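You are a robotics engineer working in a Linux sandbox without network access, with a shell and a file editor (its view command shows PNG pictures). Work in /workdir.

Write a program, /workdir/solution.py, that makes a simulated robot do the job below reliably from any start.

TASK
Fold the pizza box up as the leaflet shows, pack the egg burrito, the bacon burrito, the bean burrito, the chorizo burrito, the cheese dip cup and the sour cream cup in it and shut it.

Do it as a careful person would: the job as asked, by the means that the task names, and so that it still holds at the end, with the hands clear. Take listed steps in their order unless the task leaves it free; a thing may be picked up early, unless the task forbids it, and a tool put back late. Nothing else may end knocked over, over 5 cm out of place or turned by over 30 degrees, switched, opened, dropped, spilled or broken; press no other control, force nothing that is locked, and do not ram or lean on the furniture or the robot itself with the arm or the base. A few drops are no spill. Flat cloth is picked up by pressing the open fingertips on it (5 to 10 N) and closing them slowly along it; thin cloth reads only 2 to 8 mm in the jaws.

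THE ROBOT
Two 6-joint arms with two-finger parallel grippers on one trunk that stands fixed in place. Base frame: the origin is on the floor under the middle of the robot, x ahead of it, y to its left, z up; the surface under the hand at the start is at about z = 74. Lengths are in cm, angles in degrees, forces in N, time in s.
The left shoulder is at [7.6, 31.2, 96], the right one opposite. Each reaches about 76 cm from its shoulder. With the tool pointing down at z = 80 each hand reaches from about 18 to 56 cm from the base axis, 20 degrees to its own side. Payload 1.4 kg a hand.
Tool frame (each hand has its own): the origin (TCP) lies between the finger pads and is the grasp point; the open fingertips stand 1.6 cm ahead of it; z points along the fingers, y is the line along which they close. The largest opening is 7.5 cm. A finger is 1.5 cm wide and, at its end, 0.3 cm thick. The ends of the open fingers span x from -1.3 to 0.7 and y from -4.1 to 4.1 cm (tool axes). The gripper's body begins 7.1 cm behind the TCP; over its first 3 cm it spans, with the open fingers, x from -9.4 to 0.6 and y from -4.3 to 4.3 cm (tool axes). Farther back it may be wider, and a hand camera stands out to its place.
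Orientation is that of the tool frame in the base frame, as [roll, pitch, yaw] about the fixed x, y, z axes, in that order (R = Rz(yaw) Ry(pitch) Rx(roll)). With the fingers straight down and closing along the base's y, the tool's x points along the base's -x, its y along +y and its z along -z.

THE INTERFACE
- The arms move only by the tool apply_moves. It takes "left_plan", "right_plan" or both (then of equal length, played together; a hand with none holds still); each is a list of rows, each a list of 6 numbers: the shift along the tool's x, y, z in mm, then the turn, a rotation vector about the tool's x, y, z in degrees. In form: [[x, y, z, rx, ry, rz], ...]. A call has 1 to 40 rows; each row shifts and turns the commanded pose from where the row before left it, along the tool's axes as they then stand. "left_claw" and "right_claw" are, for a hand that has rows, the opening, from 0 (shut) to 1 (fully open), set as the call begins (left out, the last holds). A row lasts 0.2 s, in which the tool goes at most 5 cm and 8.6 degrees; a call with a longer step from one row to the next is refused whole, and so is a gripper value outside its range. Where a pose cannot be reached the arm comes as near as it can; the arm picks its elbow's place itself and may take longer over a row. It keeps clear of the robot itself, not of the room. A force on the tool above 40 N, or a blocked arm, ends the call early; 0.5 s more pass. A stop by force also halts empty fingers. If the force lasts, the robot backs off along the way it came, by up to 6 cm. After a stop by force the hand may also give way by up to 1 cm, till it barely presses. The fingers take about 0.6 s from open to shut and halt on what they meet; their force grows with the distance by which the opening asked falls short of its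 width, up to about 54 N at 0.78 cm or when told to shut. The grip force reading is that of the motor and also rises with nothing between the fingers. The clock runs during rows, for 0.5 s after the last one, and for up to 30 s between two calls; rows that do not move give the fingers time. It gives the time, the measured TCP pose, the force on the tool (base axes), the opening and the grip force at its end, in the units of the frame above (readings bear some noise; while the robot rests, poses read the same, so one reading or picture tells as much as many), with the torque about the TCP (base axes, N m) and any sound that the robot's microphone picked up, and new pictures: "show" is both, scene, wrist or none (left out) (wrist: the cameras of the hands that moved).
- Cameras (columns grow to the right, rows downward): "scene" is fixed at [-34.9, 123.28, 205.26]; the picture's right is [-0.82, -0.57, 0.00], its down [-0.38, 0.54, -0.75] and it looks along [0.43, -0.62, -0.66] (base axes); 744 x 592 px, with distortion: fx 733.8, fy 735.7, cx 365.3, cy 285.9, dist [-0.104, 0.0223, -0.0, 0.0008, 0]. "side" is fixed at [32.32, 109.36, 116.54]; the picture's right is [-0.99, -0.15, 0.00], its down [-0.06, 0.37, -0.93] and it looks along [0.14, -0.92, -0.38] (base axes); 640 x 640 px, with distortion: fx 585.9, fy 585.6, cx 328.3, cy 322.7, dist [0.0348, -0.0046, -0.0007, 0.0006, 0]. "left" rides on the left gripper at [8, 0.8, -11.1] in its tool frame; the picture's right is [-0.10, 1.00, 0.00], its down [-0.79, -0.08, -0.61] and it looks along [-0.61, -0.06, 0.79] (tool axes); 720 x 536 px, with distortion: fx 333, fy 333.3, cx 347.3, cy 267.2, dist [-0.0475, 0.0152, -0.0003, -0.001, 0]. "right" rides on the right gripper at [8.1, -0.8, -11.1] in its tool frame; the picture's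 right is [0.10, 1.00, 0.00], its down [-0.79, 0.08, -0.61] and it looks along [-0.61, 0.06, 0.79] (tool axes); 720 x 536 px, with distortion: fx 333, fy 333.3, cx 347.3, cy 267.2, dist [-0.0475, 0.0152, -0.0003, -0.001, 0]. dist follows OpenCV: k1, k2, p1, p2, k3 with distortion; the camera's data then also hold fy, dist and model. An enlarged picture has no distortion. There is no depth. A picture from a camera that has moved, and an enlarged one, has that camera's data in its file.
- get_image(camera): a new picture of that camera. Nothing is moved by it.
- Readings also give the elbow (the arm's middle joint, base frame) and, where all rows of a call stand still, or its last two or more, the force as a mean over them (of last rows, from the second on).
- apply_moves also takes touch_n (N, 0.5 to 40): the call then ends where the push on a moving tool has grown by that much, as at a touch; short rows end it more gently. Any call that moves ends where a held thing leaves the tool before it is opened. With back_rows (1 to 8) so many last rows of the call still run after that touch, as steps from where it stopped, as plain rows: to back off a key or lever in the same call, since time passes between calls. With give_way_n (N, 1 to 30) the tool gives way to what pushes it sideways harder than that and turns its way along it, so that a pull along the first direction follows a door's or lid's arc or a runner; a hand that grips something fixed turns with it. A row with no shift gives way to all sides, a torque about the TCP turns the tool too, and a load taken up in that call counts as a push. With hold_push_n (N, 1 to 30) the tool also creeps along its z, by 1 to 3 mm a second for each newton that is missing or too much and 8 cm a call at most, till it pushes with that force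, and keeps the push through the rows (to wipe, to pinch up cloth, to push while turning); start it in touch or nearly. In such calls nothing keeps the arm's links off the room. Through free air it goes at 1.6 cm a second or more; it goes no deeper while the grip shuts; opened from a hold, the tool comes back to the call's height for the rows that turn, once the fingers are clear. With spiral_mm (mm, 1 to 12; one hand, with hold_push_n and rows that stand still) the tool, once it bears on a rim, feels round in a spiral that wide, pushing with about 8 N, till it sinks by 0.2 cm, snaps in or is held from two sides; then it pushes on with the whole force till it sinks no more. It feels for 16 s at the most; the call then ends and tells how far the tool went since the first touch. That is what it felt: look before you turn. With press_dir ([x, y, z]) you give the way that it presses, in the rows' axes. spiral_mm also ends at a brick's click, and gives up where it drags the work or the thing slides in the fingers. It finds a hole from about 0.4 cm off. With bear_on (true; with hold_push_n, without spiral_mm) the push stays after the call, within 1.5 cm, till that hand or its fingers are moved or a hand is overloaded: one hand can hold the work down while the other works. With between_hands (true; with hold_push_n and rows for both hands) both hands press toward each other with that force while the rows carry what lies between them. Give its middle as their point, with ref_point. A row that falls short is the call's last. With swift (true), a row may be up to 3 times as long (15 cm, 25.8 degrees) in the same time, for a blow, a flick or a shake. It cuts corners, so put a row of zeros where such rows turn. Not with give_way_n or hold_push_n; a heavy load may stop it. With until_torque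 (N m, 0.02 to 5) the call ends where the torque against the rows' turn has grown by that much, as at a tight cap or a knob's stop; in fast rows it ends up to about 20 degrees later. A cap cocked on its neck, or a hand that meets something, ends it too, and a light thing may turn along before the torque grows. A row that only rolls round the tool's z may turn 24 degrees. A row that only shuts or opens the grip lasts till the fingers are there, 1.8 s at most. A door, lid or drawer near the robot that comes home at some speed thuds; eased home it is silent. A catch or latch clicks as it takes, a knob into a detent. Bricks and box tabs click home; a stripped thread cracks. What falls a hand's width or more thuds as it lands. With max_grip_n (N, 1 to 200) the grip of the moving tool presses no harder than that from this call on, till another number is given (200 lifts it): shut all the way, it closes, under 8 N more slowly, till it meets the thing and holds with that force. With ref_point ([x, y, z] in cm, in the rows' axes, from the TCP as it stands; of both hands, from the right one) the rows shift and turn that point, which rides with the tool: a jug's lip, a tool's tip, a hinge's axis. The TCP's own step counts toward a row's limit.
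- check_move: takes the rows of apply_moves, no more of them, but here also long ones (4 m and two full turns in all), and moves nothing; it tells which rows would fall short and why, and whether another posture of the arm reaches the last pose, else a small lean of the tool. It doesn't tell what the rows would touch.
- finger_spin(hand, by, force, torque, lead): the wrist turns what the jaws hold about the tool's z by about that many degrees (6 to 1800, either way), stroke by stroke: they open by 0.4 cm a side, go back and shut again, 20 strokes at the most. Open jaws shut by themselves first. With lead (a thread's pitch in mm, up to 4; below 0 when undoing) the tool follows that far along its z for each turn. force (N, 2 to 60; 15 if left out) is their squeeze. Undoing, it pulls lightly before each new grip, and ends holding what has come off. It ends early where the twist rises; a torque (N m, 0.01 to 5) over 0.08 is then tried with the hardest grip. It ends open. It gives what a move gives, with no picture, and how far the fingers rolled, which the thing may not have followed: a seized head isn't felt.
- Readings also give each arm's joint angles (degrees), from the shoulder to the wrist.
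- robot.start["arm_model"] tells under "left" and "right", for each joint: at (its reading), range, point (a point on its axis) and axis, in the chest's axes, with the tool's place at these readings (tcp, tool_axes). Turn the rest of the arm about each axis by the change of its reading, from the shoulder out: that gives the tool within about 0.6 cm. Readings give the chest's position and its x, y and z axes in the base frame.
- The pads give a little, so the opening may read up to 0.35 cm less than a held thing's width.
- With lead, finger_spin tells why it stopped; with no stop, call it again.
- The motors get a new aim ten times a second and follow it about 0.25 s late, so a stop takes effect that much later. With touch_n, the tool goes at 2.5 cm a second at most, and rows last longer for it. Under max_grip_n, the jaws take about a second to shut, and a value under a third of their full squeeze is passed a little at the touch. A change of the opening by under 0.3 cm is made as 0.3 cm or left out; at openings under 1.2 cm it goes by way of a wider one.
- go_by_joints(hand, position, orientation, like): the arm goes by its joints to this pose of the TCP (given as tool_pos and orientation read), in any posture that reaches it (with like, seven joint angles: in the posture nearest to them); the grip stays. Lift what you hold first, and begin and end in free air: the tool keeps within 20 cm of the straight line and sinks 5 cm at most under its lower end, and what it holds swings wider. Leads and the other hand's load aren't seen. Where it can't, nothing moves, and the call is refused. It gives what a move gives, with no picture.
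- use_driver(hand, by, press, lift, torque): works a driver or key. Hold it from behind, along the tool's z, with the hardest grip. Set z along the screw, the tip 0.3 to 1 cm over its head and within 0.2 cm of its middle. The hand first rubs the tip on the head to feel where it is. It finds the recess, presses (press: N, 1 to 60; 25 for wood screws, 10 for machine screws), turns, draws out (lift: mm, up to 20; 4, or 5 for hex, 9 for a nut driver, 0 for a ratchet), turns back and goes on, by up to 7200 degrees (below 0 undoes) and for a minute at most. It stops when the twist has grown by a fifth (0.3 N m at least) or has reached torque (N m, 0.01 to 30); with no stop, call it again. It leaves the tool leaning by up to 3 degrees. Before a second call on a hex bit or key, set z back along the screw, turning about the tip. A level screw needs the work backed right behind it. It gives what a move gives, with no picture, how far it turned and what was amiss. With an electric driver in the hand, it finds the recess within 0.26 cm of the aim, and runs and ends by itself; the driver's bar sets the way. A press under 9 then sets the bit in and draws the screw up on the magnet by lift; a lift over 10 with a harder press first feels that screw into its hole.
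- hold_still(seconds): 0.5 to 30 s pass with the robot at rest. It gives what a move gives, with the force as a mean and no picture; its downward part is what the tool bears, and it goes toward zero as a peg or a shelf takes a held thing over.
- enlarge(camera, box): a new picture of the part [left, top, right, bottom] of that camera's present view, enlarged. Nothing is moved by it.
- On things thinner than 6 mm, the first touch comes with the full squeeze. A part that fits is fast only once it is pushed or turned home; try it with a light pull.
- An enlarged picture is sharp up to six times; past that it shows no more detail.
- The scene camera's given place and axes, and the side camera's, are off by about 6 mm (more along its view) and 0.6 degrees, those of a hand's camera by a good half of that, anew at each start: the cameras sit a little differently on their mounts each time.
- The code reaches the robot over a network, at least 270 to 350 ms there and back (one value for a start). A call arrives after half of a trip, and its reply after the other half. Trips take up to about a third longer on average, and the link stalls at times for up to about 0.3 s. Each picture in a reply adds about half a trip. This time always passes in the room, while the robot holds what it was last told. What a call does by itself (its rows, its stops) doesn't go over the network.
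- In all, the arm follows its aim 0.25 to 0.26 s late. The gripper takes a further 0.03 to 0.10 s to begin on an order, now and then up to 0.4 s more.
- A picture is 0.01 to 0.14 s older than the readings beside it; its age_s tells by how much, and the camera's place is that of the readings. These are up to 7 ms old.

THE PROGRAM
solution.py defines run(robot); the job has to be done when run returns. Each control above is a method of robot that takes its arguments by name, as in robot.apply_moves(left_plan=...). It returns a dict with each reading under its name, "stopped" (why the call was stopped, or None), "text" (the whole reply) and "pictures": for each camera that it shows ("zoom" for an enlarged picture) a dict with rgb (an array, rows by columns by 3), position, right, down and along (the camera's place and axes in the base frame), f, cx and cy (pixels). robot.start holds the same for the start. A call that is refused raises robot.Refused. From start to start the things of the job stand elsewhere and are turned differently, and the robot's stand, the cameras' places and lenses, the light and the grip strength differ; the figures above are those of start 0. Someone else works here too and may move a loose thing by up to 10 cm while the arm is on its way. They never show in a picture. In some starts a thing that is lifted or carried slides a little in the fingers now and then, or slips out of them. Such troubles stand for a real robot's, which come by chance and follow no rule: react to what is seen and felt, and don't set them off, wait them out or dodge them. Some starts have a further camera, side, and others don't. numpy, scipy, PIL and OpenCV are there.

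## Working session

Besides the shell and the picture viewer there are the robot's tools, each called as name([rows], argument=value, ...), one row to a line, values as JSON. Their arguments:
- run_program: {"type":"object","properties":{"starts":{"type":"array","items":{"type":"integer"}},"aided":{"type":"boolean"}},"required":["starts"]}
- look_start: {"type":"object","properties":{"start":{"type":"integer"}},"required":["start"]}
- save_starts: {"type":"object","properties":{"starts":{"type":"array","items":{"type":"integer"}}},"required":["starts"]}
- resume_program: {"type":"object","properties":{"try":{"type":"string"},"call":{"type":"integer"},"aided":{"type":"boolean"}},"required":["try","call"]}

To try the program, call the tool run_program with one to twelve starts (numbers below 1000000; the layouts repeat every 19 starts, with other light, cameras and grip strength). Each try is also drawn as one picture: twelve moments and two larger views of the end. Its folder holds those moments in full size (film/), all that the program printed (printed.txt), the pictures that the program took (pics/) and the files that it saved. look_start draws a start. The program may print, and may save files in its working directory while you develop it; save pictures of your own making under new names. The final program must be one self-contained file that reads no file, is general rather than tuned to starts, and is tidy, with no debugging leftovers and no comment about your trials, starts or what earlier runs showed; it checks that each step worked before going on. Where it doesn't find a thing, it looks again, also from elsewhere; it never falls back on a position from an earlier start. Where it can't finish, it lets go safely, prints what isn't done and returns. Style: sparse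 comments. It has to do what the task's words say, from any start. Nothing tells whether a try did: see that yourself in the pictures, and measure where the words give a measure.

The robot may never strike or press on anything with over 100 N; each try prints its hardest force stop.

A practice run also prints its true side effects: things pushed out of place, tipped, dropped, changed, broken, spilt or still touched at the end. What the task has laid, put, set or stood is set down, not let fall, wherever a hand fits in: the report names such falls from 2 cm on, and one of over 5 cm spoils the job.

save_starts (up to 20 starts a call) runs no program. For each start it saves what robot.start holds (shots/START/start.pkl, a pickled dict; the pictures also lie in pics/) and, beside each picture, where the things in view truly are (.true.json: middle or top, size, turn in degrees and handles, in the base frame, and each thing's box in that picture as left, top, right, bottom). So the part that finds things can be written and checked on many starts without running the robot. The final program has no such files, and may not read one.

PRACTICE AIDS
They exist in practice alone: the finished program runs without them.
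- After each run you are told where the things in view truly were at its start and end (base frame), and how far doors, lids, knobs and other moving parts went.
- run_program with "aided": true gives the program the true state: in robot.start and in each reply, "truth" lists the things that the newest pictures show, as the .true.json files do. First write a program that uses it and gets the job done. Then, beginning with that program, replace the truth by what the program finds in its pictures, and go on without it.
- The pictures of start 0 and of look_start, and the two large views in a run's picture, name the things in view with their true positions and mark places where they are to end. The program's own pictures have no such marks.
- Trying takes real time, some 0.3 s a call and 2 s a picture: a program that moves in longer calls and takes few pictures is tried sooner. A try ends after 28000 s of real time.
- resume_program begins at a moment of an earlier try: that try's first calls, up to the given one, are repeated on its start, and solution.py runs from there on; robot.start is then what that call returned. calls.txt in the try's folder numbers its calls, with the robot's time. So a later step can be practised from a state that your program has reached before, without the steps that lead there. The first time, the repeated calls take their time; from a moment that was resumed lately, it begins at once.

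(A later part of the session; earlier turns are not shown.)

```bash
cd /workdir; cat dev/src/4_cell.py dev/src/5_eyes.py
```

```text
# ---------------------------------------------------------------- moving about

class Cell:
    """The robot, what is known of the things before it, and safe moves among them."""

    def __init__(self, robot):
        self.robot = robot
        self.left, self.right = self.arms = Arm('left'), Arm('right')
        self.place, self.angles = None, np.zeros(len(NAMES))
        self.items, self.leaflet, self.bare, self.firm, self.packed = {}, None, None, (), []
        self.random = np.random.default_rng(0)
        self.note(robot.start)
        for arm in self.arms:
            self.take_over(arm)

    @property
    def box(self):
        return box_pose(self.place)

    @property
    def spot(self):
        return self.place[[0, 1, 5]]

    def other(self, arm):
        return self.right if arm is self.left else self.left

    def angle(self, panel):
        return self.angles[NAMES.index(panel)]

    def expect(self, panel, angle):
        self.angles[NAMES.index(panel)] = angle

    def note(self, reply):
        for arm in self.arms:
            turned = Rotation.from_euler('xyz', reply[arm.name + '_orientation'], degrees=True)
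            arm.reading = pose(reply[arm.name + '_tool_pos'], turned.as_matrix())
            arm.opening, arm.grip = reply[arm.name + '_gripper_width'], reply[arm.name + '_gripper_force']
            arm.twist = rot(arm.reading).T @ reply[arm.name + '_wrist_torque']

    def take_over(self, arm):
        """Make the commanded pose a known one."""
        arm.aim = arm.sent = arm.reading
        arm.trail, arm.astray = np.zeros(6), False
        orientation = Rotation.from_matrix(rot(arm.aim)).as_euler('xyz', degrees=True)
        try:
            self.note(self.robot.go_by_joints(hand=arm.name, position=pos(arm.aim).tolist(), orientation=orientation.tolist(),
                                              like=np.insert(arm.joints(arm.aim)[0], 2, 0).tolist()))
        except self.robot.Refused:
            pass

    def move(self, arm, way, rows=None, opening=None, squeeze=None, speed=3., swing=6.5):
        """Lead the tool through the poses. Tells whether it came through without a stop."""
        way = arm.as_read(np.reshape(way, (-1, 4, 4)))
        aims, last = [], arm.aim
        for goal, least in zip(way, np.broadcast_to(rows or 1, len(way))):
            count = max(least, math.ceil(norm(pos(goal) - pos(last)) / speed),
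                        math.ceil(norm(rotvec(rot(last).T @ rot(goal))) / swing))
            aims += list(blend(last, goal, np.arange(1, count + 1) / count))
            last = goal
        options = {} if squeeze is None else {'max_grip_n': squeeze}
        if opening is not None:
            options[arm.name + '_claw'] = float(np.clip(opening / 7.5, 0, 1))
        while aims:
            reply = self.play(arm, aims[:40], options)
            if not reply['stopped']:
                aims = aims[40:]
            elif 'held thing left' in reply['stopped'] and arm.load is None:
                aims = aims[int(re.search(r'row (\d+)', reply['stopped']).group(1)):] or aims[-1:]
            else:
                return False
        return True

    def play(self, arm, aims, options):
        plan, passed = [], []
        for aim in aims:
            passed.append((arm.aim, arm.sent))
            before, q = arm.joints(np.array([arm.aim, aim]))[0]
            arm.trail = np.clip(arm.trail + np.clip((q - before) / .3, -1, 1), -1, 1)
            goal = arm.links(np.clip(q + arm.trail * FRICTION, LOWEST + .5, HIGHEST - .5))[-1]
            step = inverse(arm.sent) @ goal
            shift, swing = pos(step), rotvec(rot(step))
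            share = min(1, 4.9 / max(norm(shift), 1e-6), 8.5 / max(norm(swing), 1e-6))
            plan.append([round(float(x), 4) for x in (*(shift * share * 10), *(swing * share))])
            arm.aim, arm.sent = aim, arm.sent @ pose(shift * share, turn(swing * share, 1.))
        holding = norm(pos(self.other(arm).aim) - pos(self.other(arm).reading)) > 2
        reply = self.robot.apply_moves(**{arm.name + '_plan': plan}, **options)
        self.note(reply)
        if 'now the measured one' in reply['text']:
            for each in self.arms:
                each.aim = each.sent = each.reading
                each.trail, each.astray = np.zeros(6), False
            if holding:
                raise Failed('a stop made both hands give way')
        elif short := re.search(r'out of reach.*?row (\d+)', reply['text']):
            (arm.aim, arm.sent), arm.astray = passed[int(short.group(1)) - 1], True
            raise Failed(f'the {arm.name} hand could not reach its aim')
        return reply

    def set_grip(self, arm, opening, squeeze=200, rows=4):
        return self.move(arm, arm.goal, rows, opening, squeeze)

    def settle(self, arm, goal, within=.2):
        """Bring the free tool onto the pose."""
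        self.move(arm, goal)
        for _ in range(3):
            miss = pos(goal) - pos(arm.pose)
            if norm(miss) < within or norm(pos(arm.goal) - pos(goal)) > 1:
                break
            self.move(arm, pose(miss * .6) @ arm.goal, 2)

    # ---- clearance

    def panel_blocks(self, skip=(), angles=None):
        if self.place is None:
            return []
        frames = self.box @ panel_frames(self.angles if angles is None else angles)
        return [(frame @ pose((*(outline.max(0) + outline.min(0)) / 2, 0)), np.array([*np.ptp(outline, axis=0) / 2, CARD]))
                for name, frame, outline in zip(NAMES, frames, OUTLINES) if name not in skip]

    def item_blocks(self, skip=()):
        return [(flat(*spot, TABLE + SIZES[name][2] / 2), SIZES[name] / 2)
                for name, spot in self.items.items() if name not in skip]

    def own_room(self, arm, way, opening, others):
        """The room left to the joints' limits, the crossbar and the other arm."""
        q, slack = arm.joints(way)
        middles, radii = arm.balls(q, opening)
        room = np.minimum((slack - 2) / 3, block_gap(middles, radii, CROSSBAR))
        room = np.minimum(room, block_gap(*arm.balls(q - arm.offsets, opening), CROSSBAR) - .8)
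        room = np.minimum(room, (norm((middles - arm.base)[..., :HAND_BALLS, :2]) - radii[:HAND_BALLS]).min(-1) - 11)
        room = np.minimum(room, room * 4)
        if others is None:
            others = [self.other(arm).pose, self.other(arm).goal]
        for T in others:
            other = self.other(arm)
            room = np.minimum(room, ball_gap(middles, radii, *other.balls(other.joints(T)[0], 5.)) - 2.2)
        return room, middles, radii

    def room(self, arm, way, opening=0., skip=(), free=FINGER_BALLS, others=None, blocks=()):
        """The least clearance at each pose, in cm. The first so many balls of the fingers may touch card."""
        room, middles, radii = self.own_room(arm, way, opening, others)
        room = np.minimum(room, (middles[..., TIP_BALLS:, 2] - radii[TIP_BALLS:]).min(-1) - TABLE + 1)
        for block in [*self.item_blocks(skip), *blocks]:
            room = np.minimum(room, block_gap(middles, radii, block) - .4)
        if self.leaflet is not None:
            room = np.minimum(room, block_gap(middles, radii * 1.3, self.leaflet) - .4)
        for block in self.panel_blocks(skip):
            room = np.minimum(room, block_gap(middles[..., free:, :], radii[free:], block) + .3 * (free > 0))
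        return room

    def choose(self, arm, ways, cost, force=None, spot=TIP, others=None, **options):
        """The best of the ways (by stance, then by step) and its score, which is below -20 if it is barred."""
        room = self.room(arm, ways, others=others, **options).min(1)
        if force is not None:
            loaded = self.own_room(arm, arm.pushing(ways, force, spot), options.get('opening', 0.), others)[0]
            room = np.minimum(room, loaded.min(1) + .5)
            cost = cost + 15 * (1 - borne(arm.give(ways, force, spot)[1]).min(1))
        score = np.minimum(room, 2.5) - cost + np.where(room < 0, room * 10 - 30, 0)
        return int(score.argmax()), score.max()

    def pick_way(self, arm, ways, cost, force=None, **options):
        best, score = self.choose(arm, ways, cost, force, **options)
        return self.viable(arm, (score, best))

    @staticmethod
    def viable(arm, plan):
        score, way = plan
        if score < -42:
            raise Failed(f'the {arm.name} hand has no room')
        return way

    def travel(self, arm, goal, opening=None):
        """Go through free air to the pose, round whatever is in the way."""
        if norm(pos(arm.aim) - pos(arm.reading)) > 2.5:
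            self.move(arm, arm.pose, 4)
        if arm.astray:
            self.take_over(arm)
        if opening is not None and opening < arm.opening - 1 and self.room(arm, goal, arm.opening, free=0) < 1:
            self.set_grip(arm, opening)
        start, end = arm.joints(np.array([arm.goal, goal]))[0]
        wide = max(arm.opening, opening or 0)
        shares = np.linspace(0, 1, 9)[:, None]
        for scatter in (0, 8, 16, 28, 40):
            count = 120 if scatter else 1
            noise = self.random.normal(size=(count, 2, 6)) * [1, .7, .7, 1, .8, .8] * scatter
            noise += self.random.normal(size=(count, 1, 6)) * scatter * .7 + np.array([0, -.5, -.3, 0, 0, 0]) * scatter
            vias = start + (end - start) * np.array([[.25], [.75]]) + noise
            knots = np.concatenate([np.tile(start, (count, 1, 1)), vias, np.tile(end, (count, 1, 1))], 1)
            q = (knots[:, :-1, None] + (knots[:, 1:] - knots[:, :-1])[:, :, None] * shares).reshape(count, -1, 6)
            way = arm.links(np.clip(q, LOWEST + arm.offsets, HIGHEST + arm.offsets))[-1]
            room = np.minimum(self.room(arm, way, wide, free=0), pos(way)[..., 2] - TABLE - 2)
            # Close to either end, the way need not be roomier than that end is.
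            need = np.minimum(room[:, :1] - .3 + .35 * norm(pos(way) - pos(way[:, :1])),
                              room[:, -1:] - .3 + .35 * norm(pos(way) - pos(way[:, -1:])))
            short = np.maximum(np.minimum(need, 1.8) - room, 0).max(1)
            best = (short * 100 + norm(np.diff(pos(way), axis=1)).sum(1) + .1 * norm(np.diff(q, axis=1)).sum(1)).argmin()
            if short[best] < .02 * scatter + .01:
                break
        else:
            raise Failed(f'no free way for the {arm.name} hand')
        knots, way = np.clip(knots[best], LOWEST + arm.offsets + 1, HIGHEST + arm.offsets - 1), []
        for a, b in zip(knots, knots[1:]):
            ends = arm.links(np.array([a, b]))[-1]
            count = math.ceil(max(abs(b - a).max() / 5, norm(pos(ends[1]) - pos(ends[0])) / 2.6, .1))
            way += list(arm.links(a + (b - a) * np.arange(1, count + 1)[:, None] / count)[-1])
        if not self.move(arm, way, opening=opening,
                         squeeze=None if opening is None else 200, speed=4., swing=7.5):
            raise Failed(f'the {arm.name} hand was stopped on its way')

    def park(self, arm):
        """Out to the arm's own side, clear of the work."""
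        if pos(arm.pose)[1] * arm.side > 38 and pos(arm.pose)[2] > 94:
            return
        x, y, z = grid((26, 30), (40, 46, 52), (96, 102))
        spots = np.column_stack([x, y * arm.side, z])
        ways = pose(spots, upright(arm.bearing(spots) + 180))[:, None]
        self.travel(arm, ways[self.choose(arm, ways, abs(y - 46) * .02, opening=7.5, free=0)[0], 0])
# ---------------------------------------------------------------- looking

# High poses of the left hand for a look round: x, y, z, lean and where it points to.
LOOKOUTS = ((29, 28, 98, 5, -35), (33, 12, 99, 12, -15), (32, 24, 100, 38, -10), (34, 44, 100, 24, 0), (28, 46, 98, 0, 20))
GROUND = np.column_stack(grid(range(0, 90), range(-80, 80), [TABLE])).reshape(90, 160, 3)
LEAFLET_BALLS = np.column_stack(grid(np.linspace(-14, 14, 10), np.linspace(-20, 20, 14), [0]))


def merit(fits):
    return sum(fit.agree - fit.disagree for fit in fits)


class Eyes(Cell):
    """Finding the things, and keeping the model of the box true."""

    def view(self, arm):
        view = View(self.robot.get_image(camera=arm.name)['pictures'][arm.name], arm)
        arm.mount = view.mount
        for each in self.arms:
            view.hide(*each.balls(each.joints(each.pose)[0], each.opening))
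        return view

    def sight(self, view, name, middle, reach):
        if name in CUPS or np.max(reach) > 20:
            view.hide(at(self.leaflet[0], LEAFLET_BALLS), np.full(len(LEAFLET_BALLS), 2.4))
        return find_item(view, name, middle, reach)

    def watch(self, arm, point, distance, heading=None):
        """A view from a hand that points at the point."""
        R, lean = stances((0, 12, 24, 36, 48))
        farther = np.array([0, 5, 11.])[:, None]
        ways = touch(point, R, UP * (distance + farther[..., None])).reshape(-1, 1, 4, 4)
        swing = norm(rotvec(rot(arm.pose).T @ R)) * .005 if heading is None else 2 - 2 * R[:, :, 0] @ turn(UP, heading)[:, 0]
        self.travel(arm, ways[self.pick_way(arm, ways, (lean * .03 + farther * .15 + swing).ravel(), opening=7.5, free=0), 0], 7.5)
        return self.view(arm)

    def look_round(self, aside=0.):
        views = []
        for arm in self.arms:
            self.park(self.other(arm))
            for x, y, z, lean, toward in LOOKOUTS:
                goal = pose((x, y * arm.side, z), upright(180 + toward * arm.side + aside, lean, toward * arm.side + aside))
                if self.room(arm, goal[None], 7.5, free=0)[0] > 0:
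                    self.travel(arm, goal, 7.5)
                    views.append(self.view(arm))
        return views

    def tune(self, views):
        """Calibrate both arms on views of the flat blank. Tells whether most of the views agree afterwards."""
        for arm in self.arms:
            shifts = [shift for shift in (mount_shift(view) for view in views if view.arm is arm) if shift is not None]
            arm.shift = np.median(shifts, 0) if shifts else arm.shift
        spread = np.concatenate([[3, 3, 3, 1.5, 1.5, 1], np.zeros(6 + len(NAMES))])
        for first in (0, 2, 4):
            state = np.concatenate([np.zeros(6), self.place, self.angles])
            fits = [(view, fit_box(view, state, spread, (40, 28, 20, 14, 10, 7, 5, 3.5, 2.5, 2, 1.6)[first:])) for view in views]
            fits = [(view, fit) for view, fit in fits if fit.agree > 60 and fit.disagree < .25 * fit.agree]
            self.place = calibrate(self.arms, fits, self.place)
            for view in views:
                view.locate()
        errors = [[norm(fit.state[3:6]) for view, fit in fits if view.arm is arm] for arm in self.arms]
        return all(len(error) > 1 and np.percentile(error, 75) < 1.1 for error in errors)

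    def explore(self):
        """Find the blank, the leaflet and the food, and calibrate the arms."""
        for aside in (0, 20, -20):
            views = self.look_round(aside)
            for arm in self.arms:
                table = np.hstack([view.sample(GROUND[28:72, 28:140].reshape(-1, 3)) for view in views if view.arm is arm])
                table = table[:2, table[2] > -.45]
                arm.white[:2] += np.median(table[:, table[0] < np.percentile(table[0], 10) + .15], 1)
            start = np.concatenate([place_of((40, 0, 0)), self.angles])
            self.place = cover_box(views, start, np.concatenate([[4, 5, 0, 0, 0, 10], self.angles * 0]), self.random)[:6]
            self.tune(views)
            foot, sketches = find_leaflet(views)
            if sketches < 5:
                continue
            self.leaflet = flat(*foot) @ LEAFLET @ pose(U * 15.5), np.array([15.5, 21.3, .3])
            for arm, along in ((self.right, (-15, 12)), (self.left, (33, 12))):
                for u, v, heading in ((-12, along[0], 140), (12, along[0], 90), (12, along[1], 220), (-12, along[1], 270)):
                    views.append(self.watch(arm, at(self.box, (u, v, 0)), 11, heading * arm.side))
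                self.park(arm)
            if self.tune(views):
                break
        else:
            raise Failed('the blank and the leaflet could not be made out')
        self.leaflet = flat(*find_leaflet(views)[0]) @ LEAFLET @ pose(U * 15.5), self.leaflet[1]
        self.items = {name: self.guesses(views, name)[0] for name in SIZES}
        warmth, _, light, _ = np.stack([view.sample(GROUND) for view in views], 1)
        self.bare = np.where(np.isfinite(light), np.where((light > -.55) & (warmth > -.09), 1, -1), 0).sum(0) > 0
        for name in SIZES:
            self.seek(name, views)

    def guesses(self, views, name):
        """Where the views show the thing, the likeliest spot first."""
        found, guesses = [self.sight(view, name, (47, 0), (35, 70)) for view in views], []
        for spot, _ in sorted(found, key=lambda one: -one[1] * sum(like ** 4 for other, like in found if norm((other - one[0])[:2]) < 3)):
            if all(norm((spot - other)[:2]) > 4 for other in guesses):
                guesses.append(spot)
        return guesses[:3]

    def confirm(self, name, guess, least=.55):
        arm = self.left if guess[1] > 5 else self.right
        if self.other(arm).side * pos(self.other(arm).pose)[1] < 30:
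            self.park(self.other(arm))
        for distance in (13, 18):
            spot, like = self.sight(self.watch(arm, (*guess[:2], TABLE + 2), distance), name, guess, 13)
            if like > least:
                self.items[name] = spot
                if norm((spot - guess)[:2]) < 4:
                    return True
                guess = spot
        return False

    def seek(self, name, views=()):
        """Find a thing by a close look: where it was last seen, else wherever a look round shows it."""
        if name in self.items and self.confirm(name, self.items[name]):
            return
        for aside, least in ((0, .55), (20, .48), (-20, .4)):
            views = views or self.look_round(aside)
            if any(self.confirm(name, guess, least) for guess in self.guesses(views, name)):
                return
            views = ()
        raise Failed(f'the {name} could not be found')

    def spread(self, loose=()):
        """How far the box's place and angles may be from what is thought."""
        tipped = abs(self.place[3]) > 1
        return np.array([1, 1, .3 * tipped, 2 * tipped, 0, 2] + [15 if name in loose else 3 * (angle > 4 and name not in self.firm)
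                                                                 for name, angle in zip(NAMES, self.angles)], float)

    def match(self, views, start, spread):
        state, spread = np.concatenate([np.zeros(6), start]), np.concatenate([[.5, .5, .5, .25, .25, .25], spread])
        return [fit_box(view, state, spread) for view in views]

    def adopt(self, view, fits):
        """Take the box's place and angles from the fits, and the arm's error from that of the last view."""
        free = 6 + np.flatnonzero(np.diag(fits[0].doubt)[6:])
        weights = [np.linalg.inv(fit.doubt[np.ix_(free, free)]) for fit in fits]
        state = fits[-1].state.copy()
        state[free] = np.linalg.solve(sum(weights), sum(weight @ fit.state[free] for weight, fit in zip(weights, fits)))
        self.place, self.angles = state[PLACE], np.maximum(state[ANGLES], 0)
        view.arm.bias = rot(view.tool) @ state[3:6]

    def aim(self, arm, way):
        """Look from the start of a way, and fit the way to where the box is seen."""
        view, before, start = self.view(arm), self.box, np.concatenate([self.place, self.angles])
        fits = self.match([view], start, self.spread())
        if fits[0].disagree > .35 * fits[0].agree + 10:
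            others = self.match([view], cover_box([view], start, self.spread(), self.random), self.spread())
            fits = others if merit(others) > max(merit(fits), 0) + 30 else fits
        if fits[0].agree > 20 and merit(fits) > 0:
            self.adopt(view, fits)
        moved = self.box @ inverse(before) @ way
        if norm(pos(moved) - pos(way)).max() > 2.5:
            raise Failed('the box has moved')
        return moved

    def overlook(self, arm, points, earlier):
        """A view that takes in most of the points, from another side than the earlier ones."""
        R, lean = stances((0, 12, 24, 36, 48))
        far = np.array([26, 32, 38, 46.])[:, None, None]
        ways = touch(points.mean(0), R, (8 - .3 * far) * U + (far - 11) * UP).reshape(-1, 4, 4)
        cameras = ways @ arm.mount
        local = at(inverse(cameras)[:, None], points)
        across, down = np.moveaxis(local[..., :2] / np.maximum(local[..., 2:], 1), -1, 0)
        seen = ((abs(across) < 1) & (down > -.76)) * np.where(down < -.15, 1, .4 * (down < .3))
        cost = 14 * (1 - seen.mean(1)) + np.tile(lean * .02 + norm(rotvec(rot(arm.pose).T @ R)) * .004, len(far))
        for view in earlier:
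            cost += np.maximum(3 - norm(pos(cameras) - pos(view.camera())) / 8, 0)
        self.travel(arm, ways[self.pick_way(arm, ways[:, None], cost - cost.min(), opening=7.5, free=0)], 7.5)
        return self.view(arm)

    def inspect(self, arm, *panels):
        """Gauge the box, and above all these panels, from two sides or more."""
        views = []
        for count in (2, 3, 4):
            corners = at((self.box @ panel_frames(self.angles))[:, None], CORNERS[:, :4])
            wanted = [NAMES.index(panel) for panel in ('base', *(panels or SIDES))]
            while len(views) < count:
                views.append(self.overlook(arm, corners[wanted].reshape(-1, 3), views))
            spread = self.spread(panels if count == 2 else [name for name, angle in zip(NAMES, self.angles) if angle > 4 or name in panels])
            start = cover_box(views, np.concatenate([self.place, self.angles]), spread * (count - 1), self.random)
            fits = self.match(views, start, np.minimum(spread, 8))
            self.adopt(views[-1], fits)
            if merit(fits) > max(60, .5 * sum(fit.agree for fit in fits)):
                return
```

```bash
cd /workdir; cat dev/src/6_hands.py dev/src/7_tray.py
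```

```text
# ---------------------------------------------------------------- handling card

# Points along the edges of the two shut fingers.
SHUT_FINGERS = np.array([(x, side * (.3 + .3 * back), 1.6 - back) for back in np.arange(0, 6, .5)
                         for x in (.55, -1. - .25 * back - .07 * back ** 2) for side in (-1, 1)])
# For each kind of panel: where the fingers push on it, how far it is overfolded and with how many newtons at most.
SWEEPS = {'side': ((3., 4.3), 164, 16), 'ear': ((3.4, 4.), 162, 5), 'wing': ((13.5, 3.1), 165, 16)}


def at_rest(angle):
    """Where a crease springs back to from this angle."""
    return .62 * angle - 10


class Hands(Eyes):
    """Ways of holding, shifting and creasing the card."""

    def frames_of(self, panel, angles):
        states = np.tile(self.angles, (len(angles), 1))
        states[:, NAMES.index(panel)] = angles
        return self.box @ panel_frames(states)[:, NAMES.index(panel)]

    def press_way(self, arm, alongs, newtons, avoid=(), blocks=()):
        """The way of a shut hand that holds the card down, clear of the other hand's poses; earlier places are preferred."""
        R, lean = stances()
        v, u = grid(alongs, (0, -4, 4))
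        spots = at(self.box, np.column_stack([u, v, u * 0 + .3]))
        ways = touch(spots[:, None, None] + np.outer([7, 0], UP), R[:, None]).reshape(-1, 2, 4, 4)
        cost = lean * .02 + abs(v - alongs[0])[:, None] * .25
        best, score = self.choose(arm, ways, cost.ravel(), np.outer([0, -newtons], UP), others=avoid, free=2, blocks=blocks)
        return score, ways[best]

    def press(self, arm, plan, newtons):
        way = self.viable(arm, plan)
        self.travel(arm, way[0], 0)
        self.move(arm, [pose(UP * 1.2) @ way[1], pose(UP * -.5) @ way[1], arm.pushing(way[1], -UP * newtons)], (1, 4, 7))
        return way[1]

    def lift_off(self, arm, opening=None, height=6.):
        """Stop pushing, let go and back away upward."""
        here = arm.pose
        self.move(arm, here, 3)
        if opening is not None:
            self.set_grip(arm, opening)
        outward = turn(UP, arm.bearing(pos(here))) @ V
        lean = np.arange(0, 31, 5.)
        ways = pose(pos(here) + UP * height * np.array([[.5], [1]]), turn(-outward, np.outer(lean, [.5, 1])) @ rot(here))
        room = self.own_room(arm, ways, arm.opening, None)[0].min(1)
        self.move(arm, ways[(np.minimum(room, .5) - lean * .01).argmax()])

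    def wall_way(self, arm, walls, alongs, moves=(), others=None):
        """The way of a hand that pinches one of the standing walls from above and can follow the moves."""
        spots = [(self.frames_of(wall, [self.angle(wall)])[0], along * (1 if wall == 'near side' else -1))
                 for wall in walls for along in alongs]
        which, sign, lean = grid(range(len(spots)), (90, -90), range(-42, 43, 7))
        point = np.array([at(frame, np.array([along, 3.5, 0])) for frame, along in spots])[which.astype(int)]
        heading = np.array([yaw_of(frame) for frame, _ in spots])[which.astype(int)]
        grips = pose(point, upright(heading + 90 + sign) @ turn(V, lean))
        ways = np.array([pose(UP * 6), np.eye(4), *moves]) @ grips[:, None]
        best, score = self.choose(arm, ways, abs(lean) * .02 + which % len(alongs) * .1, -UP * 8,
                                  others=others, opening=4., skip=[*walls, *FRONT[1:]])
        return score, ways[best]

    def grip_wall(self, arm, plan):
        way = self.viable(arm, plan)
        self.travel(arm, way[0], 4.)
        grip = self.aim(arm, way)[1]
        self.move(arm, grip, 4)
        self.move(arm, grip, 6, 0, 40)
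        if arm.opening < .08:
            raise Failed('the fingers missed the wall')
        return grip

    def box_room(self, spots):
        """How far the card keeps from the leaflet and the loose things at these spots."""
        points = at(flat(*np.transpose(spots))[:, None], at(panel_frames(self.angles)[EDGE_PANEL], EDGE_POINT)[::3])
        return min(block_gap(points, 0, block).min() for block in [self.leaflet, *self.item_blocks()])

    def best_spot(self, spots, merit):
        """The spot for the box where merit() is highest; earlier spots are preferred."""
        place, here, scores = self.place, self.spot, []
        least = min(.5, self.box_room([here]) - .3)
        for i, spot in enumerate(spots):
            self.place = place_of(spot)
            room = self.box_room([spot])
            clear = room > least and self.box_room(np.linspace(here, spot, 5)) > least
            scores.append(merit() + min(room, 3) * .5 - i * .02 if clear else room - 999)
        self.place = place
        return spots[int(np.argmax(scores))]

    def carry(self, arm, spot, newtons=0):
        """Move the box, held by a wall, to the spot and bear down on it."""
        grips = flat(*np.linspace(self.spot, spot, 4).T) @ inverse(self.box) @ arm.pose
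        self.move(arm, [*(pose(UP * .3) @ grips), arm.pushing(grips[-1], -UP * newtons)], speed=1.5, swing=2.)
        self.place = place_of(spot)

    def drag(self, shift):
        """Slide the card over the table under the fingertips."""
        plans = {arm: self.press_way(arm, (4, 0, 9, 20), 10) for arm in self.arms}
        arm = max(self.arms, key=lambda a: min(plans[a][0], self.own_room(a, pose(shift) @ plans[a][1][1], 0, [])[0]))
        self.park(self.other(arm))
        start = self.press(arm, plans[arm], 10)
        self.move(arm, arm.pushing(pose(shift) @ start, unit(shift) * 4.3 - UP * 10), speed=.8)
        self.place[:2] += pos(arm.pose)[:2] - pos(start)[:2]
        self.lift_off(arm)
        self.inspect(arm)

    def shift_box(self, spot):
        """Take the box by a standing wall and move it to the spot; with no wall to take, drag it."""
        if norm((spot - self.spot) / [1, 1, 2]) < 1.2:
            return
        walls = [wall for wall in ('front', *SIDES) if self.angle(wall) > (80 if wall == 'front' else 55)]
        moves = flat(*np.linspace(self.spot, spot, 3)[1:].T) @ inverse(self.box)
        plans = {arm: self.wall_way(arm, walls, (0, 5, -5), moves, []) if walls else (-99, None) for arm in self.arms}
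        arm = max(self.arms, key=lambda a: plans[a][0])
        if plans[arm][0] < -20:
            return self.drag((spot - self.spot) * [1, 1, 0])
        self.park(self.other(arm))
        self.grip_wall(arm, plans[arm])
        self.carry(arm, spot)
        self.lift_off(arm, 4.)
        self.inspect(arm)

    def against(self, panel, angles, spot, R):
        """Poses (by stance, then by angle) in which the shut fingers lie against the panel's outer face."""
        frames = self.frames_of(panel, angles)
        local = np.swapaxes(rot(frames), -1, -2) @ R[:, None]
        points = (SHUT_FINGERS - TIP) @ np.swapaxes(local, -1, -2) + [*spot, 0]
        outline = OUTLINES[NAMES.index(panel)]
        side, offset = np.roll(outline, -1, 0) - outline, points[..., None, :2] - outline
        over = (side[:, 0] * offset[..., 1] - side[:, 1] * offset[..., 0] > 0).all(-1)
        depth = np.where(over, points[..., 2], 0).max(-1) + CARD
        return frames @ touch(np.array([*spot, 0]) - UP * depth[..., None], local), frames[:, :3, 2]

    def sweep_way(self, arm, panel, others=None):
        """The way of a shut hand that comes down behind the panel and overfolds it, and the panel's normals."""
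        kind = panel.split()[-1]
        (along, out), last, most = SWEEPS[kind]
        along *= (1 if panel == SIDES[1] else -1) if kind == 'side' else np.sign(OUTLINES[NAMES.index(panel)][:, 0].sum())
        angles = np.linspace(max(self.angle(panel), 0 if kind == 'ear' else 55), last, 10)
        R, lean = stances((0, 10, 20, 30, 40), 15)
        facing = R[:, :, 0] @ self.frames_of(panel, [90])[0, :3, 2]
        if kind == 'ear':
            keep, cost = facing > .7, lean * .04 + 3 * (1 - facing)
        else:
            keep, cost = facing > -2, lean * .02 - facing + 3 * abs(R[:, :, 2] @ self.box[:3, 1] + .4 * arm.side)
        ways, normals = self.against(panel, angles, (along, out), R[keep])
        ways[:, :2, 2, 3] += np.maximum(TABLE + 1.5 - at(ways[:, :2], TIP)[..., 2], 0)
        entry = pose(unit(normals[0] * [1, 1, 0]) * -1.6 + np.outer([4.5, 0], UP))
        ways = np.concatenate([entry @ ways[:, :1], ways], 1)
        forces = np.vstack([np.zeros((2, 3)), normals * np.linspace(.1, .55, 10)[:, None] * most])
        best, score = self.choose(arm, ways, cost[keep], forces, others=others, skip=[panel])
        return score, ways[best], normals

    def overfold(self, arm, panel):
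        """Push the panel far past upright, harder wherever the hand lags, so that it springs back to upright."""
        kind = panel.split()[-1]
        *plan, normals = self.sweep_way(arm, panel)
        way = self.viable(arm, plan)
        self.travel(arm, way[0], 0)
        way = self.aim(arm, way)
        self.settle(arm, way[1])
        step, astray, newtons, most = 0, np.zeros(3), 1., SWEEPS[kind][2]
        for _ in range(24):
            self.move(arm, arm.pushing(pose(astray) @ way[step + 2], normals[step] * newtons), 2)
            miss = at(way[step + 2], TIP) - at(arm.pose, TIP)
            lag = miss @ normals[step]
            astray = np.clip(astray + .5 * (miss - lag * normals[step]), -1.5, 1.5)
            if lag < (.2 if step == 9 else .6) or newtons >= most:
                if step == 9:
                    break
                step += 1
            newtons = np.clip(newtons + min(lag * 1.2, 1.5), 0, most)
        if kind == 'ear':
            self.move(arm, way[-2:5:-1])
        self.lift_off(arm, height=7.)
        self.expect(panel, 90)

    def pinch_way(self, arm, panel, spots, slants, first, top, others=None):
        """The way of a hand that takes the panel by its faces and turns it: in, round, back and out."""
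        which, slant, sign, cant = grid(range(len(spots)), slants, (90, -90), (0, -12, 12))
        R = turn(UP, slant) @ turn(U, 90 + cant) @ turn(UP, sign + 90)
        grips = touch(np.array([(*spot, 0) for spot in spots])[which.astype(int)], R, TIP * .6)
        angles = np.linspace(first, top, 7)
        ways = self.frames_of(panel, [first, first, *angles[1:], at_rest(top), at_rest(top)]) @ grips[:, None]
        lying = self.frames_of(panel, [self.angle(panel)] * 2) @ grips[:, None]
        ways[:, :2] = touch(at(lying, TIP * .6), rot(ways[:, :2]), TIP * .6)
        ways[:, [0, -1]] = ways[:, [0, -1]] @ pose(UP * -5)
        best, score = self.choose(arm, ways, abs(slant - slants[0]) * .02 + abs(cant) * .05 + which * .1,
                                  others=others, opening=1., skip=[panel], free=6)
        return score, ways[best]

    def pinch_fold(self, arm, panel, spots, slants, first, top):
        way = self.viable(arm, self.pinch_way(arm, panel, spots, slants, first, top))
        self.travel(arm, way[0], 4.5 + first / 25)
        self.move(arm, way[1], 4)
        self.move(arm, way[1], 6, 0, 40)
        if arm.opening < .08:
            self.set_grip(arm, 4.)
            self.move(arm, way[0], 3)
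            raise Failed(f'the fingers missed the {panel}')
        self.move(arm, way[2:-2], 2)
        self.move(arm, [*way[-4:-6:-1], way[-2]])
        self.set_grip(arm, 2.5)
        self.move(arm, way[-1], 3)
        self.expect(panel, at_rest(top))


class Astride:
    """An open hand set across a crease. Points are in the crease's frame (along, outward, up) and place one fingertip."""

    def __init__(self, arm, crease, sign, lean, outer=False):
        self.arm, self.crease, self.sign = arm, crease, sign
        self.R = turn(UP, 90 - 90 * sign) @ DOWN @ turn(V, lean)
        self.corner, self.side = -.3 - .7 * np.sign(lean), sign if outer else -sign

    def finger(self, width, share=1.):
        return np.stack(np.broadcast_arrays(self.corner, self.side * width / 2 * share, 1.6), -1)

    def pose(self, point, width, roll):
        return self.crease @ touch(point, turn(U, roll) @ self.R, self.finger(width))

    def loaded(self, point, width, roll, down, inward=0., share=1.):
        force = rot(self.crease) @ (0, -inward, -down)
        return self.arm.pushing(self.pose(point, width, roll), force, self.finger(width, share))

    def point(self, like=None):
        """Where the fingertip is, at the height of an earlier point if one is given."""
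        point = at(inverse(self.crease) @ self.arm.pose, self.finger(self.arm.opening))
        return point if like is None else np.array([*point[:2], like[2]])
# ---------------------------------------------------------------- folding the tray

WALL = 5.55
HEEL = np.array([-9.4, 0, -7.1])
FLAT_SPOT, TRAY_SPOT = np.array([38, 0, 0.]), np.array([39, -11, 0.])


def near_spots(spot, *changes):
    return spot + np.column_stack(grid(*changes))


class Tray(Hands):
    """The leaflet's steps up to the locked front wall."""

    def wedge_plan(self, arm, wall):
        along, sign, lean = grid((0, -3.5, 3.5, -7, 7), (1, -1), range(-30, 31, 5))
        crease = self.frames_of(wall, [0])[0]
        hands = Astride(arm, crease @ pose(np.outer(along, U)), sign, lean)
        steps = ((4, 6.4, -12, 0), (0, 5.85, -3, 25), (0, 5.5, 18, 24), (0, 5.2, 45, 9), (0, 0, 0, 8), (0, 0, 45, 5))
        ways = np.stack([hands.pose(UP * high, width, roll) for high, width, roll, _ in steps], 1)
        spots = np.stack([hands.finger(step[1]) for step in steps], 1)
        best, score = self.choose(arm, ways, abs(lean) * .05 + abs(along) * .1, np.outer([step[3] for step in steps], -UP), spots,
                                  others=[], opening=5., skip=[wall, 'base'])
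        return score, Astride(arm, crease @ pose(U * along[best]), sign[best], lean[best])

    def catch_edge(self, hand):
        """Bring the outer fingertip against the wall's edge and press both down. Gives the roll at which they bear alike."""
        arm, width = hand.arm, WALL + .9
        point = np.array([0, .2, width * sin(12) - CARD])
        self.travel(arm, hand.pose(point + UP * 4, width, -12), width)
        hand.crease = self.aim(arm, hand.crease)
        self.move(arm, hand.pose(point + UP * 1.2, width, -12), 3)
        point[:2] += .7 * (point - hand.point())[:2]
        self.move(arm, [hand.pose(point - UP * .7, width, -12), hand.loaded(point - UP * .4, width, -12, 3, share=0)], (6, 2))
        point, inward = hand.point(), 2.5
        for rows in (6, 3, 3, 3):
            self.move(arm, hand.loaded(point - V * 1.8, width, -12, 3, inward, 0), rows)
            moved = (point - hand.point())[1]
            if moved > 1.5:
                break
            inward += min(1.2, (2 - moved) * 1.2)
        roll, outer_bore = -6., False
        point = hand.point() - UP * width * sin(6)
        for rows in (8, *[1] * 11):
            self.move(arm, hand.loaded(point, width, roll, 25, 2, 0), rows)
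            twist = hand.sign * arm.twist[0]
            if twist > -.1 and outer_bore:
                break
            outer_bore |= twist < -.3
            change = -2. if not outer_bore else 1.2 if twist < -.55 else .5
            roll += change
            point -= UP * sin(change) * width / 2
        return point, roll - max(0, twist - .1)

    def wedge(self, hand):
        """Raise a flat wall: pin its crease with one finger and lever its edge up with the other, then pinch and fold it."""
        arm = hand.arm
        point, level = self.catch_edge(hand)
        self.move(arm, hand.loaded(point, WALL + .7, level, 25, 2, 0), 4, 0, 7)
        point, width, roll = hand.point(point), arm.opening, 27
        self.move(arm, [hand.loaded(point, width, level, 25, 3, .1), hand.loaded(point + V * .2, width - .2, level + 3, 25, 4),
                        hand.loaded(point + V * (width - WALL), WALL, level + roll, 24, 3)], (3, 5, 8), 0, 15)
        home = point[1]
        for width, squeeze in ((7.2, 17), *[(6.2, 24)] * 4):
            point = hand.point(point)
            back = V * np.clip(point[1] - home + roll / 40, 0, 2.5)
            self.move(arm, [hand.loaded(point - back, width, level + roll, 14, -1), hand.loaded(point - back, width, level - 2, 20)],
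                      (2, roll // 7 + 1), width, 200)
            point = hand.point(point)
            self.move(arm, hand.loaded(point, 5.4, level, 23), 3, 0, squeeze)
            if arm.opening < 1.5:
                break
            if arm.opening > 5.6:
                point = hand.point(point)
                self.move(arm, hand.loaded(point + V * .4, 5.3, level, 23, 1), 3, 5., 200)
            point, width, roll = hand.point(point), arm.opening + .25, 45
            self.move(arm, [hand.loaded(point, width, level + 18, 21), hand.loaded(point, width, level + roll, 14, -1)], (5, 7), 0, squeeze)
            if arm.grip < 4 or arm.opening < 3.9:
                break
        self.move(arm, hand.loaded(hand.point(point), 0, level + 45, 12), 4, 0, 40)
        point = hand.point(point)
        self.move(arm, [hand.loaded(point, 0, level + 49, 5), hand.pose(point, 0, level)], (4, 8))
        self.lift_off(arm, 5.5)

    def side_wall(self):
        """Raise one of the side walls that still lie flat."""
        def plan():
            plans = [(*self.wedge_plan(arm, wall), wall) for wall in lying for arm in self.arms]
            return max(plans, key=lambda one: min(one[0], 0) + .2 * one[0] + (one[2] == SIDES[0]))

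        lying = [wall for wall in SIDES if self.angle(wall) < 50]
        if plan()[0] < -2:
            yaws = (0, 10, -10) if len(lying) == 1 else self.spot[2:]
            self.shift_box(self.best_spot(near_spots(FLAT_SPOT, (0, -2.5, 2.5, -5, 5), (0, -4), yaws), lambda: plan()[0]))
        score, hand, wall = plan()
        self.viable(hand.arm, (score, None))
        self.park(self.other(hand.arm))
        self.wedge(hand)
        self.expect(wall, 40)
        self.inspect(hand.arm, wall)

    def square_up(self, panels):
        """Overfold side walls or ears while the other hand holds the card down."""
        arm, holder = (self.left, self.right) if panels[0] in BACK_EARS else (self.right, self.left)
        alongs, newtons = ((7, 9, 13.4, 19), 25) if panels[0] in SIDES else ((-6, -3), 16) if arm is self.left else ((19, 25, 13.4), 18)
        sweeps = [T for panel in panels for T in self.sweep_way(arm, panel, [])[1][1::2]]
        swept = [block for angle in (105, 130, 155) for block in self.panel_blocks(
            ['base', *FRONT, *LID], np.where(np.isin(NAMES, panels), angle, self.angles))]
        plan = self.press_way(holder, alongs, newtons, sweeps, swept)
        self.park(arm)
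        self.press(holder, plan, newtons)
        for panel in panels:
            self.overfold(arm, panel)
        self.lift_off(holder)
        self.park(holder)
        self.inspect(arm, *panels)

    def front_way(self, arm, steps, alongs, leans, outer):
        """A hand across the front crease, and its way through the steps: outward, up, opening, roll, force outward and up."""
        along, sign, lean = grid(alongs, (1, -1), leans)
        crease = self.frames_of('front', [0])[0]
        hands = Astride(arm, crease @ pose(np.outer(along, U)), sign, lean, outer)
        ways = np.stack([hands.pose((0, out, up), width, -roll) for out, up, width, roll, *_ in steps], 1)
        spots = np.stack([hands.finger(step[2]) for step in steps], 1)
        forces = np.array([(0, *step[4:]) for step in steps]) @ rot(crease).T
        best, score = self.choose(arm, ways, abs(lean) * .04, forces, spots, others=[], opening=6., skip=FRONT + FRONT_EARS * (not outer), free=6)
        return score, arm.pushing(ways[best], forces, spots[best])

    def hold_side(self, holder, avoid, moves=()):
        return self.grip_wall(holder, self.wall_way(holder, SIDES, (5, 8), moves, list(avoid)))

    def front_wall(self):
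        """Tip the blank to get a finger under the front wall, and raise it."""
        arm, holder = self.right, self.left
        steps = [(15, 7, 7, 45, 0, 0), (13.4, 1.6, 7, 45, 0, 0), (9.8, 1.6, 7, 45, -1.5, 0)]
        steps += [(radius * cos(angle), radius * sin(angle), 7, 45, -along * cos(angle) - across * sin(angle), across * cos(angle) - along * sin(angle))
                  for angle, radius, along, across in ((20, 9.5, 1, 2.5), (30, 8.8, .7, 3), (40, 8, .5, 3.5), (55, 7.3, 0, 4),
                                                       (70, 6.9, 0, 4.5), (82, 6.7, 0, 4.5), (91, 6.7, 0, 4.5))]
        way = self.viable(arm, self.front_way(arm, steps + [(9, 6.2, 7, 45, 0, 0), (14, 9, 7, 45, 0, 0)], (0,), range(-30, 31, 10), True))
        self.park(arm)
        grip = self.hold_side(holder, way[3::3], [pose(UP * 6)])
        self.travel(arm, way[0], 7.)
        way = self.aim(arm, way)
        self.move(arm, way[1], 4)
        self.move(holder, pose(UP * 6) @ grip, 6)
        self.move(arm, way[2], 6)
        self.move(holder, [grip, holder.pushing(grip, -UP * 12)], (6, 5))
        self.move(arm, way[3:-2], 4)
        self.move(arm, way[-2:], (6, 2))
        self.expect('front', 46)
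        self.lift_off(holder, 4.)
        self.park(holder)
        self.inspect(arm, *FRONT)

    def over_steps(self):
        """Steps for the inner finger that stands the front wall up and rolls the inner wall over into the tray."""
        def step(front, fold, newtons):
            out, up = 5.8 * cos(front) + 4.6 * cos(front + fold), 5.8 * sin(front) + 4.6 * sin(front + fold)
            return (out - .3, up, np.interp(fold, (105, 150), (6.6, 4.5)), 15 - max(fold - 90, 0) * .15,
                    -newtons * sin(front + fold), newtons * cos(front + fold))

        front, fold = self.angle('front'), min(self.angle('top') + self.angle('inner'), 90)
        steps = [step(*x) for x in zip(np.linspace(front - 16, 88, 4), [fold] * 4, (0, 1, 2, 3))]
        steps += [step(90, angle, 4.7) for angle in np.linspace(fold + 15, 150, 9)]
        return [(steps[0][0] + 2, steps[0][1] + 5, *steps[0][2:]), *steps]

    def lock_front(self):
        """Roll the inner wall over the ears, pinch it on, and press its tabs into their slots with the heel of the hand."""
        arm, holder = self.right, self.left
        way = self.viable(arm, self.front_way(arm, self.over_steps() + [(-.8, 2.2, .9, 0, 0, 0)], (5.5,), (24,), False))
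        self.park(arm)
        self.press(holder, self.press_way(holder, (13.4, 19, 25), 20, list(way[4::3])), 20)
        self.travel(arm, way[0], 6.6)
        way = self.aim(arm, way)
        for part, opening in ((slice(1, 5), 6.6), (slice(5, 8), 6.6), (slice(8, -4), 6.6), (slice(-4, -2), 5.6), (slice(-2, -1), 4.5)):
            self.move(arm, way[part], 3, opening)
        self.move(arm, way[-1], 8, 0, 25)
        self.move(arm, way[-1], 5, .75, 200)
        seat = pose(UP * (TABLE + 5.7 - at(way[-1], HEEL)[2])) @ way[-1]
        for newtons in (8, 16, 24, 30):
            self.move(arm, arm.pushing(seat, -UP * newtons, HEEL), 5)
        self.set_grip(arm, 2.)
        self.lift_off(arm, 4.)
        for panel in FRONT:
            self.expect(panel, 90)
        self.lift_off(holder)
        self.park(holder)
        self.inspect(arm, *FRONT)
```

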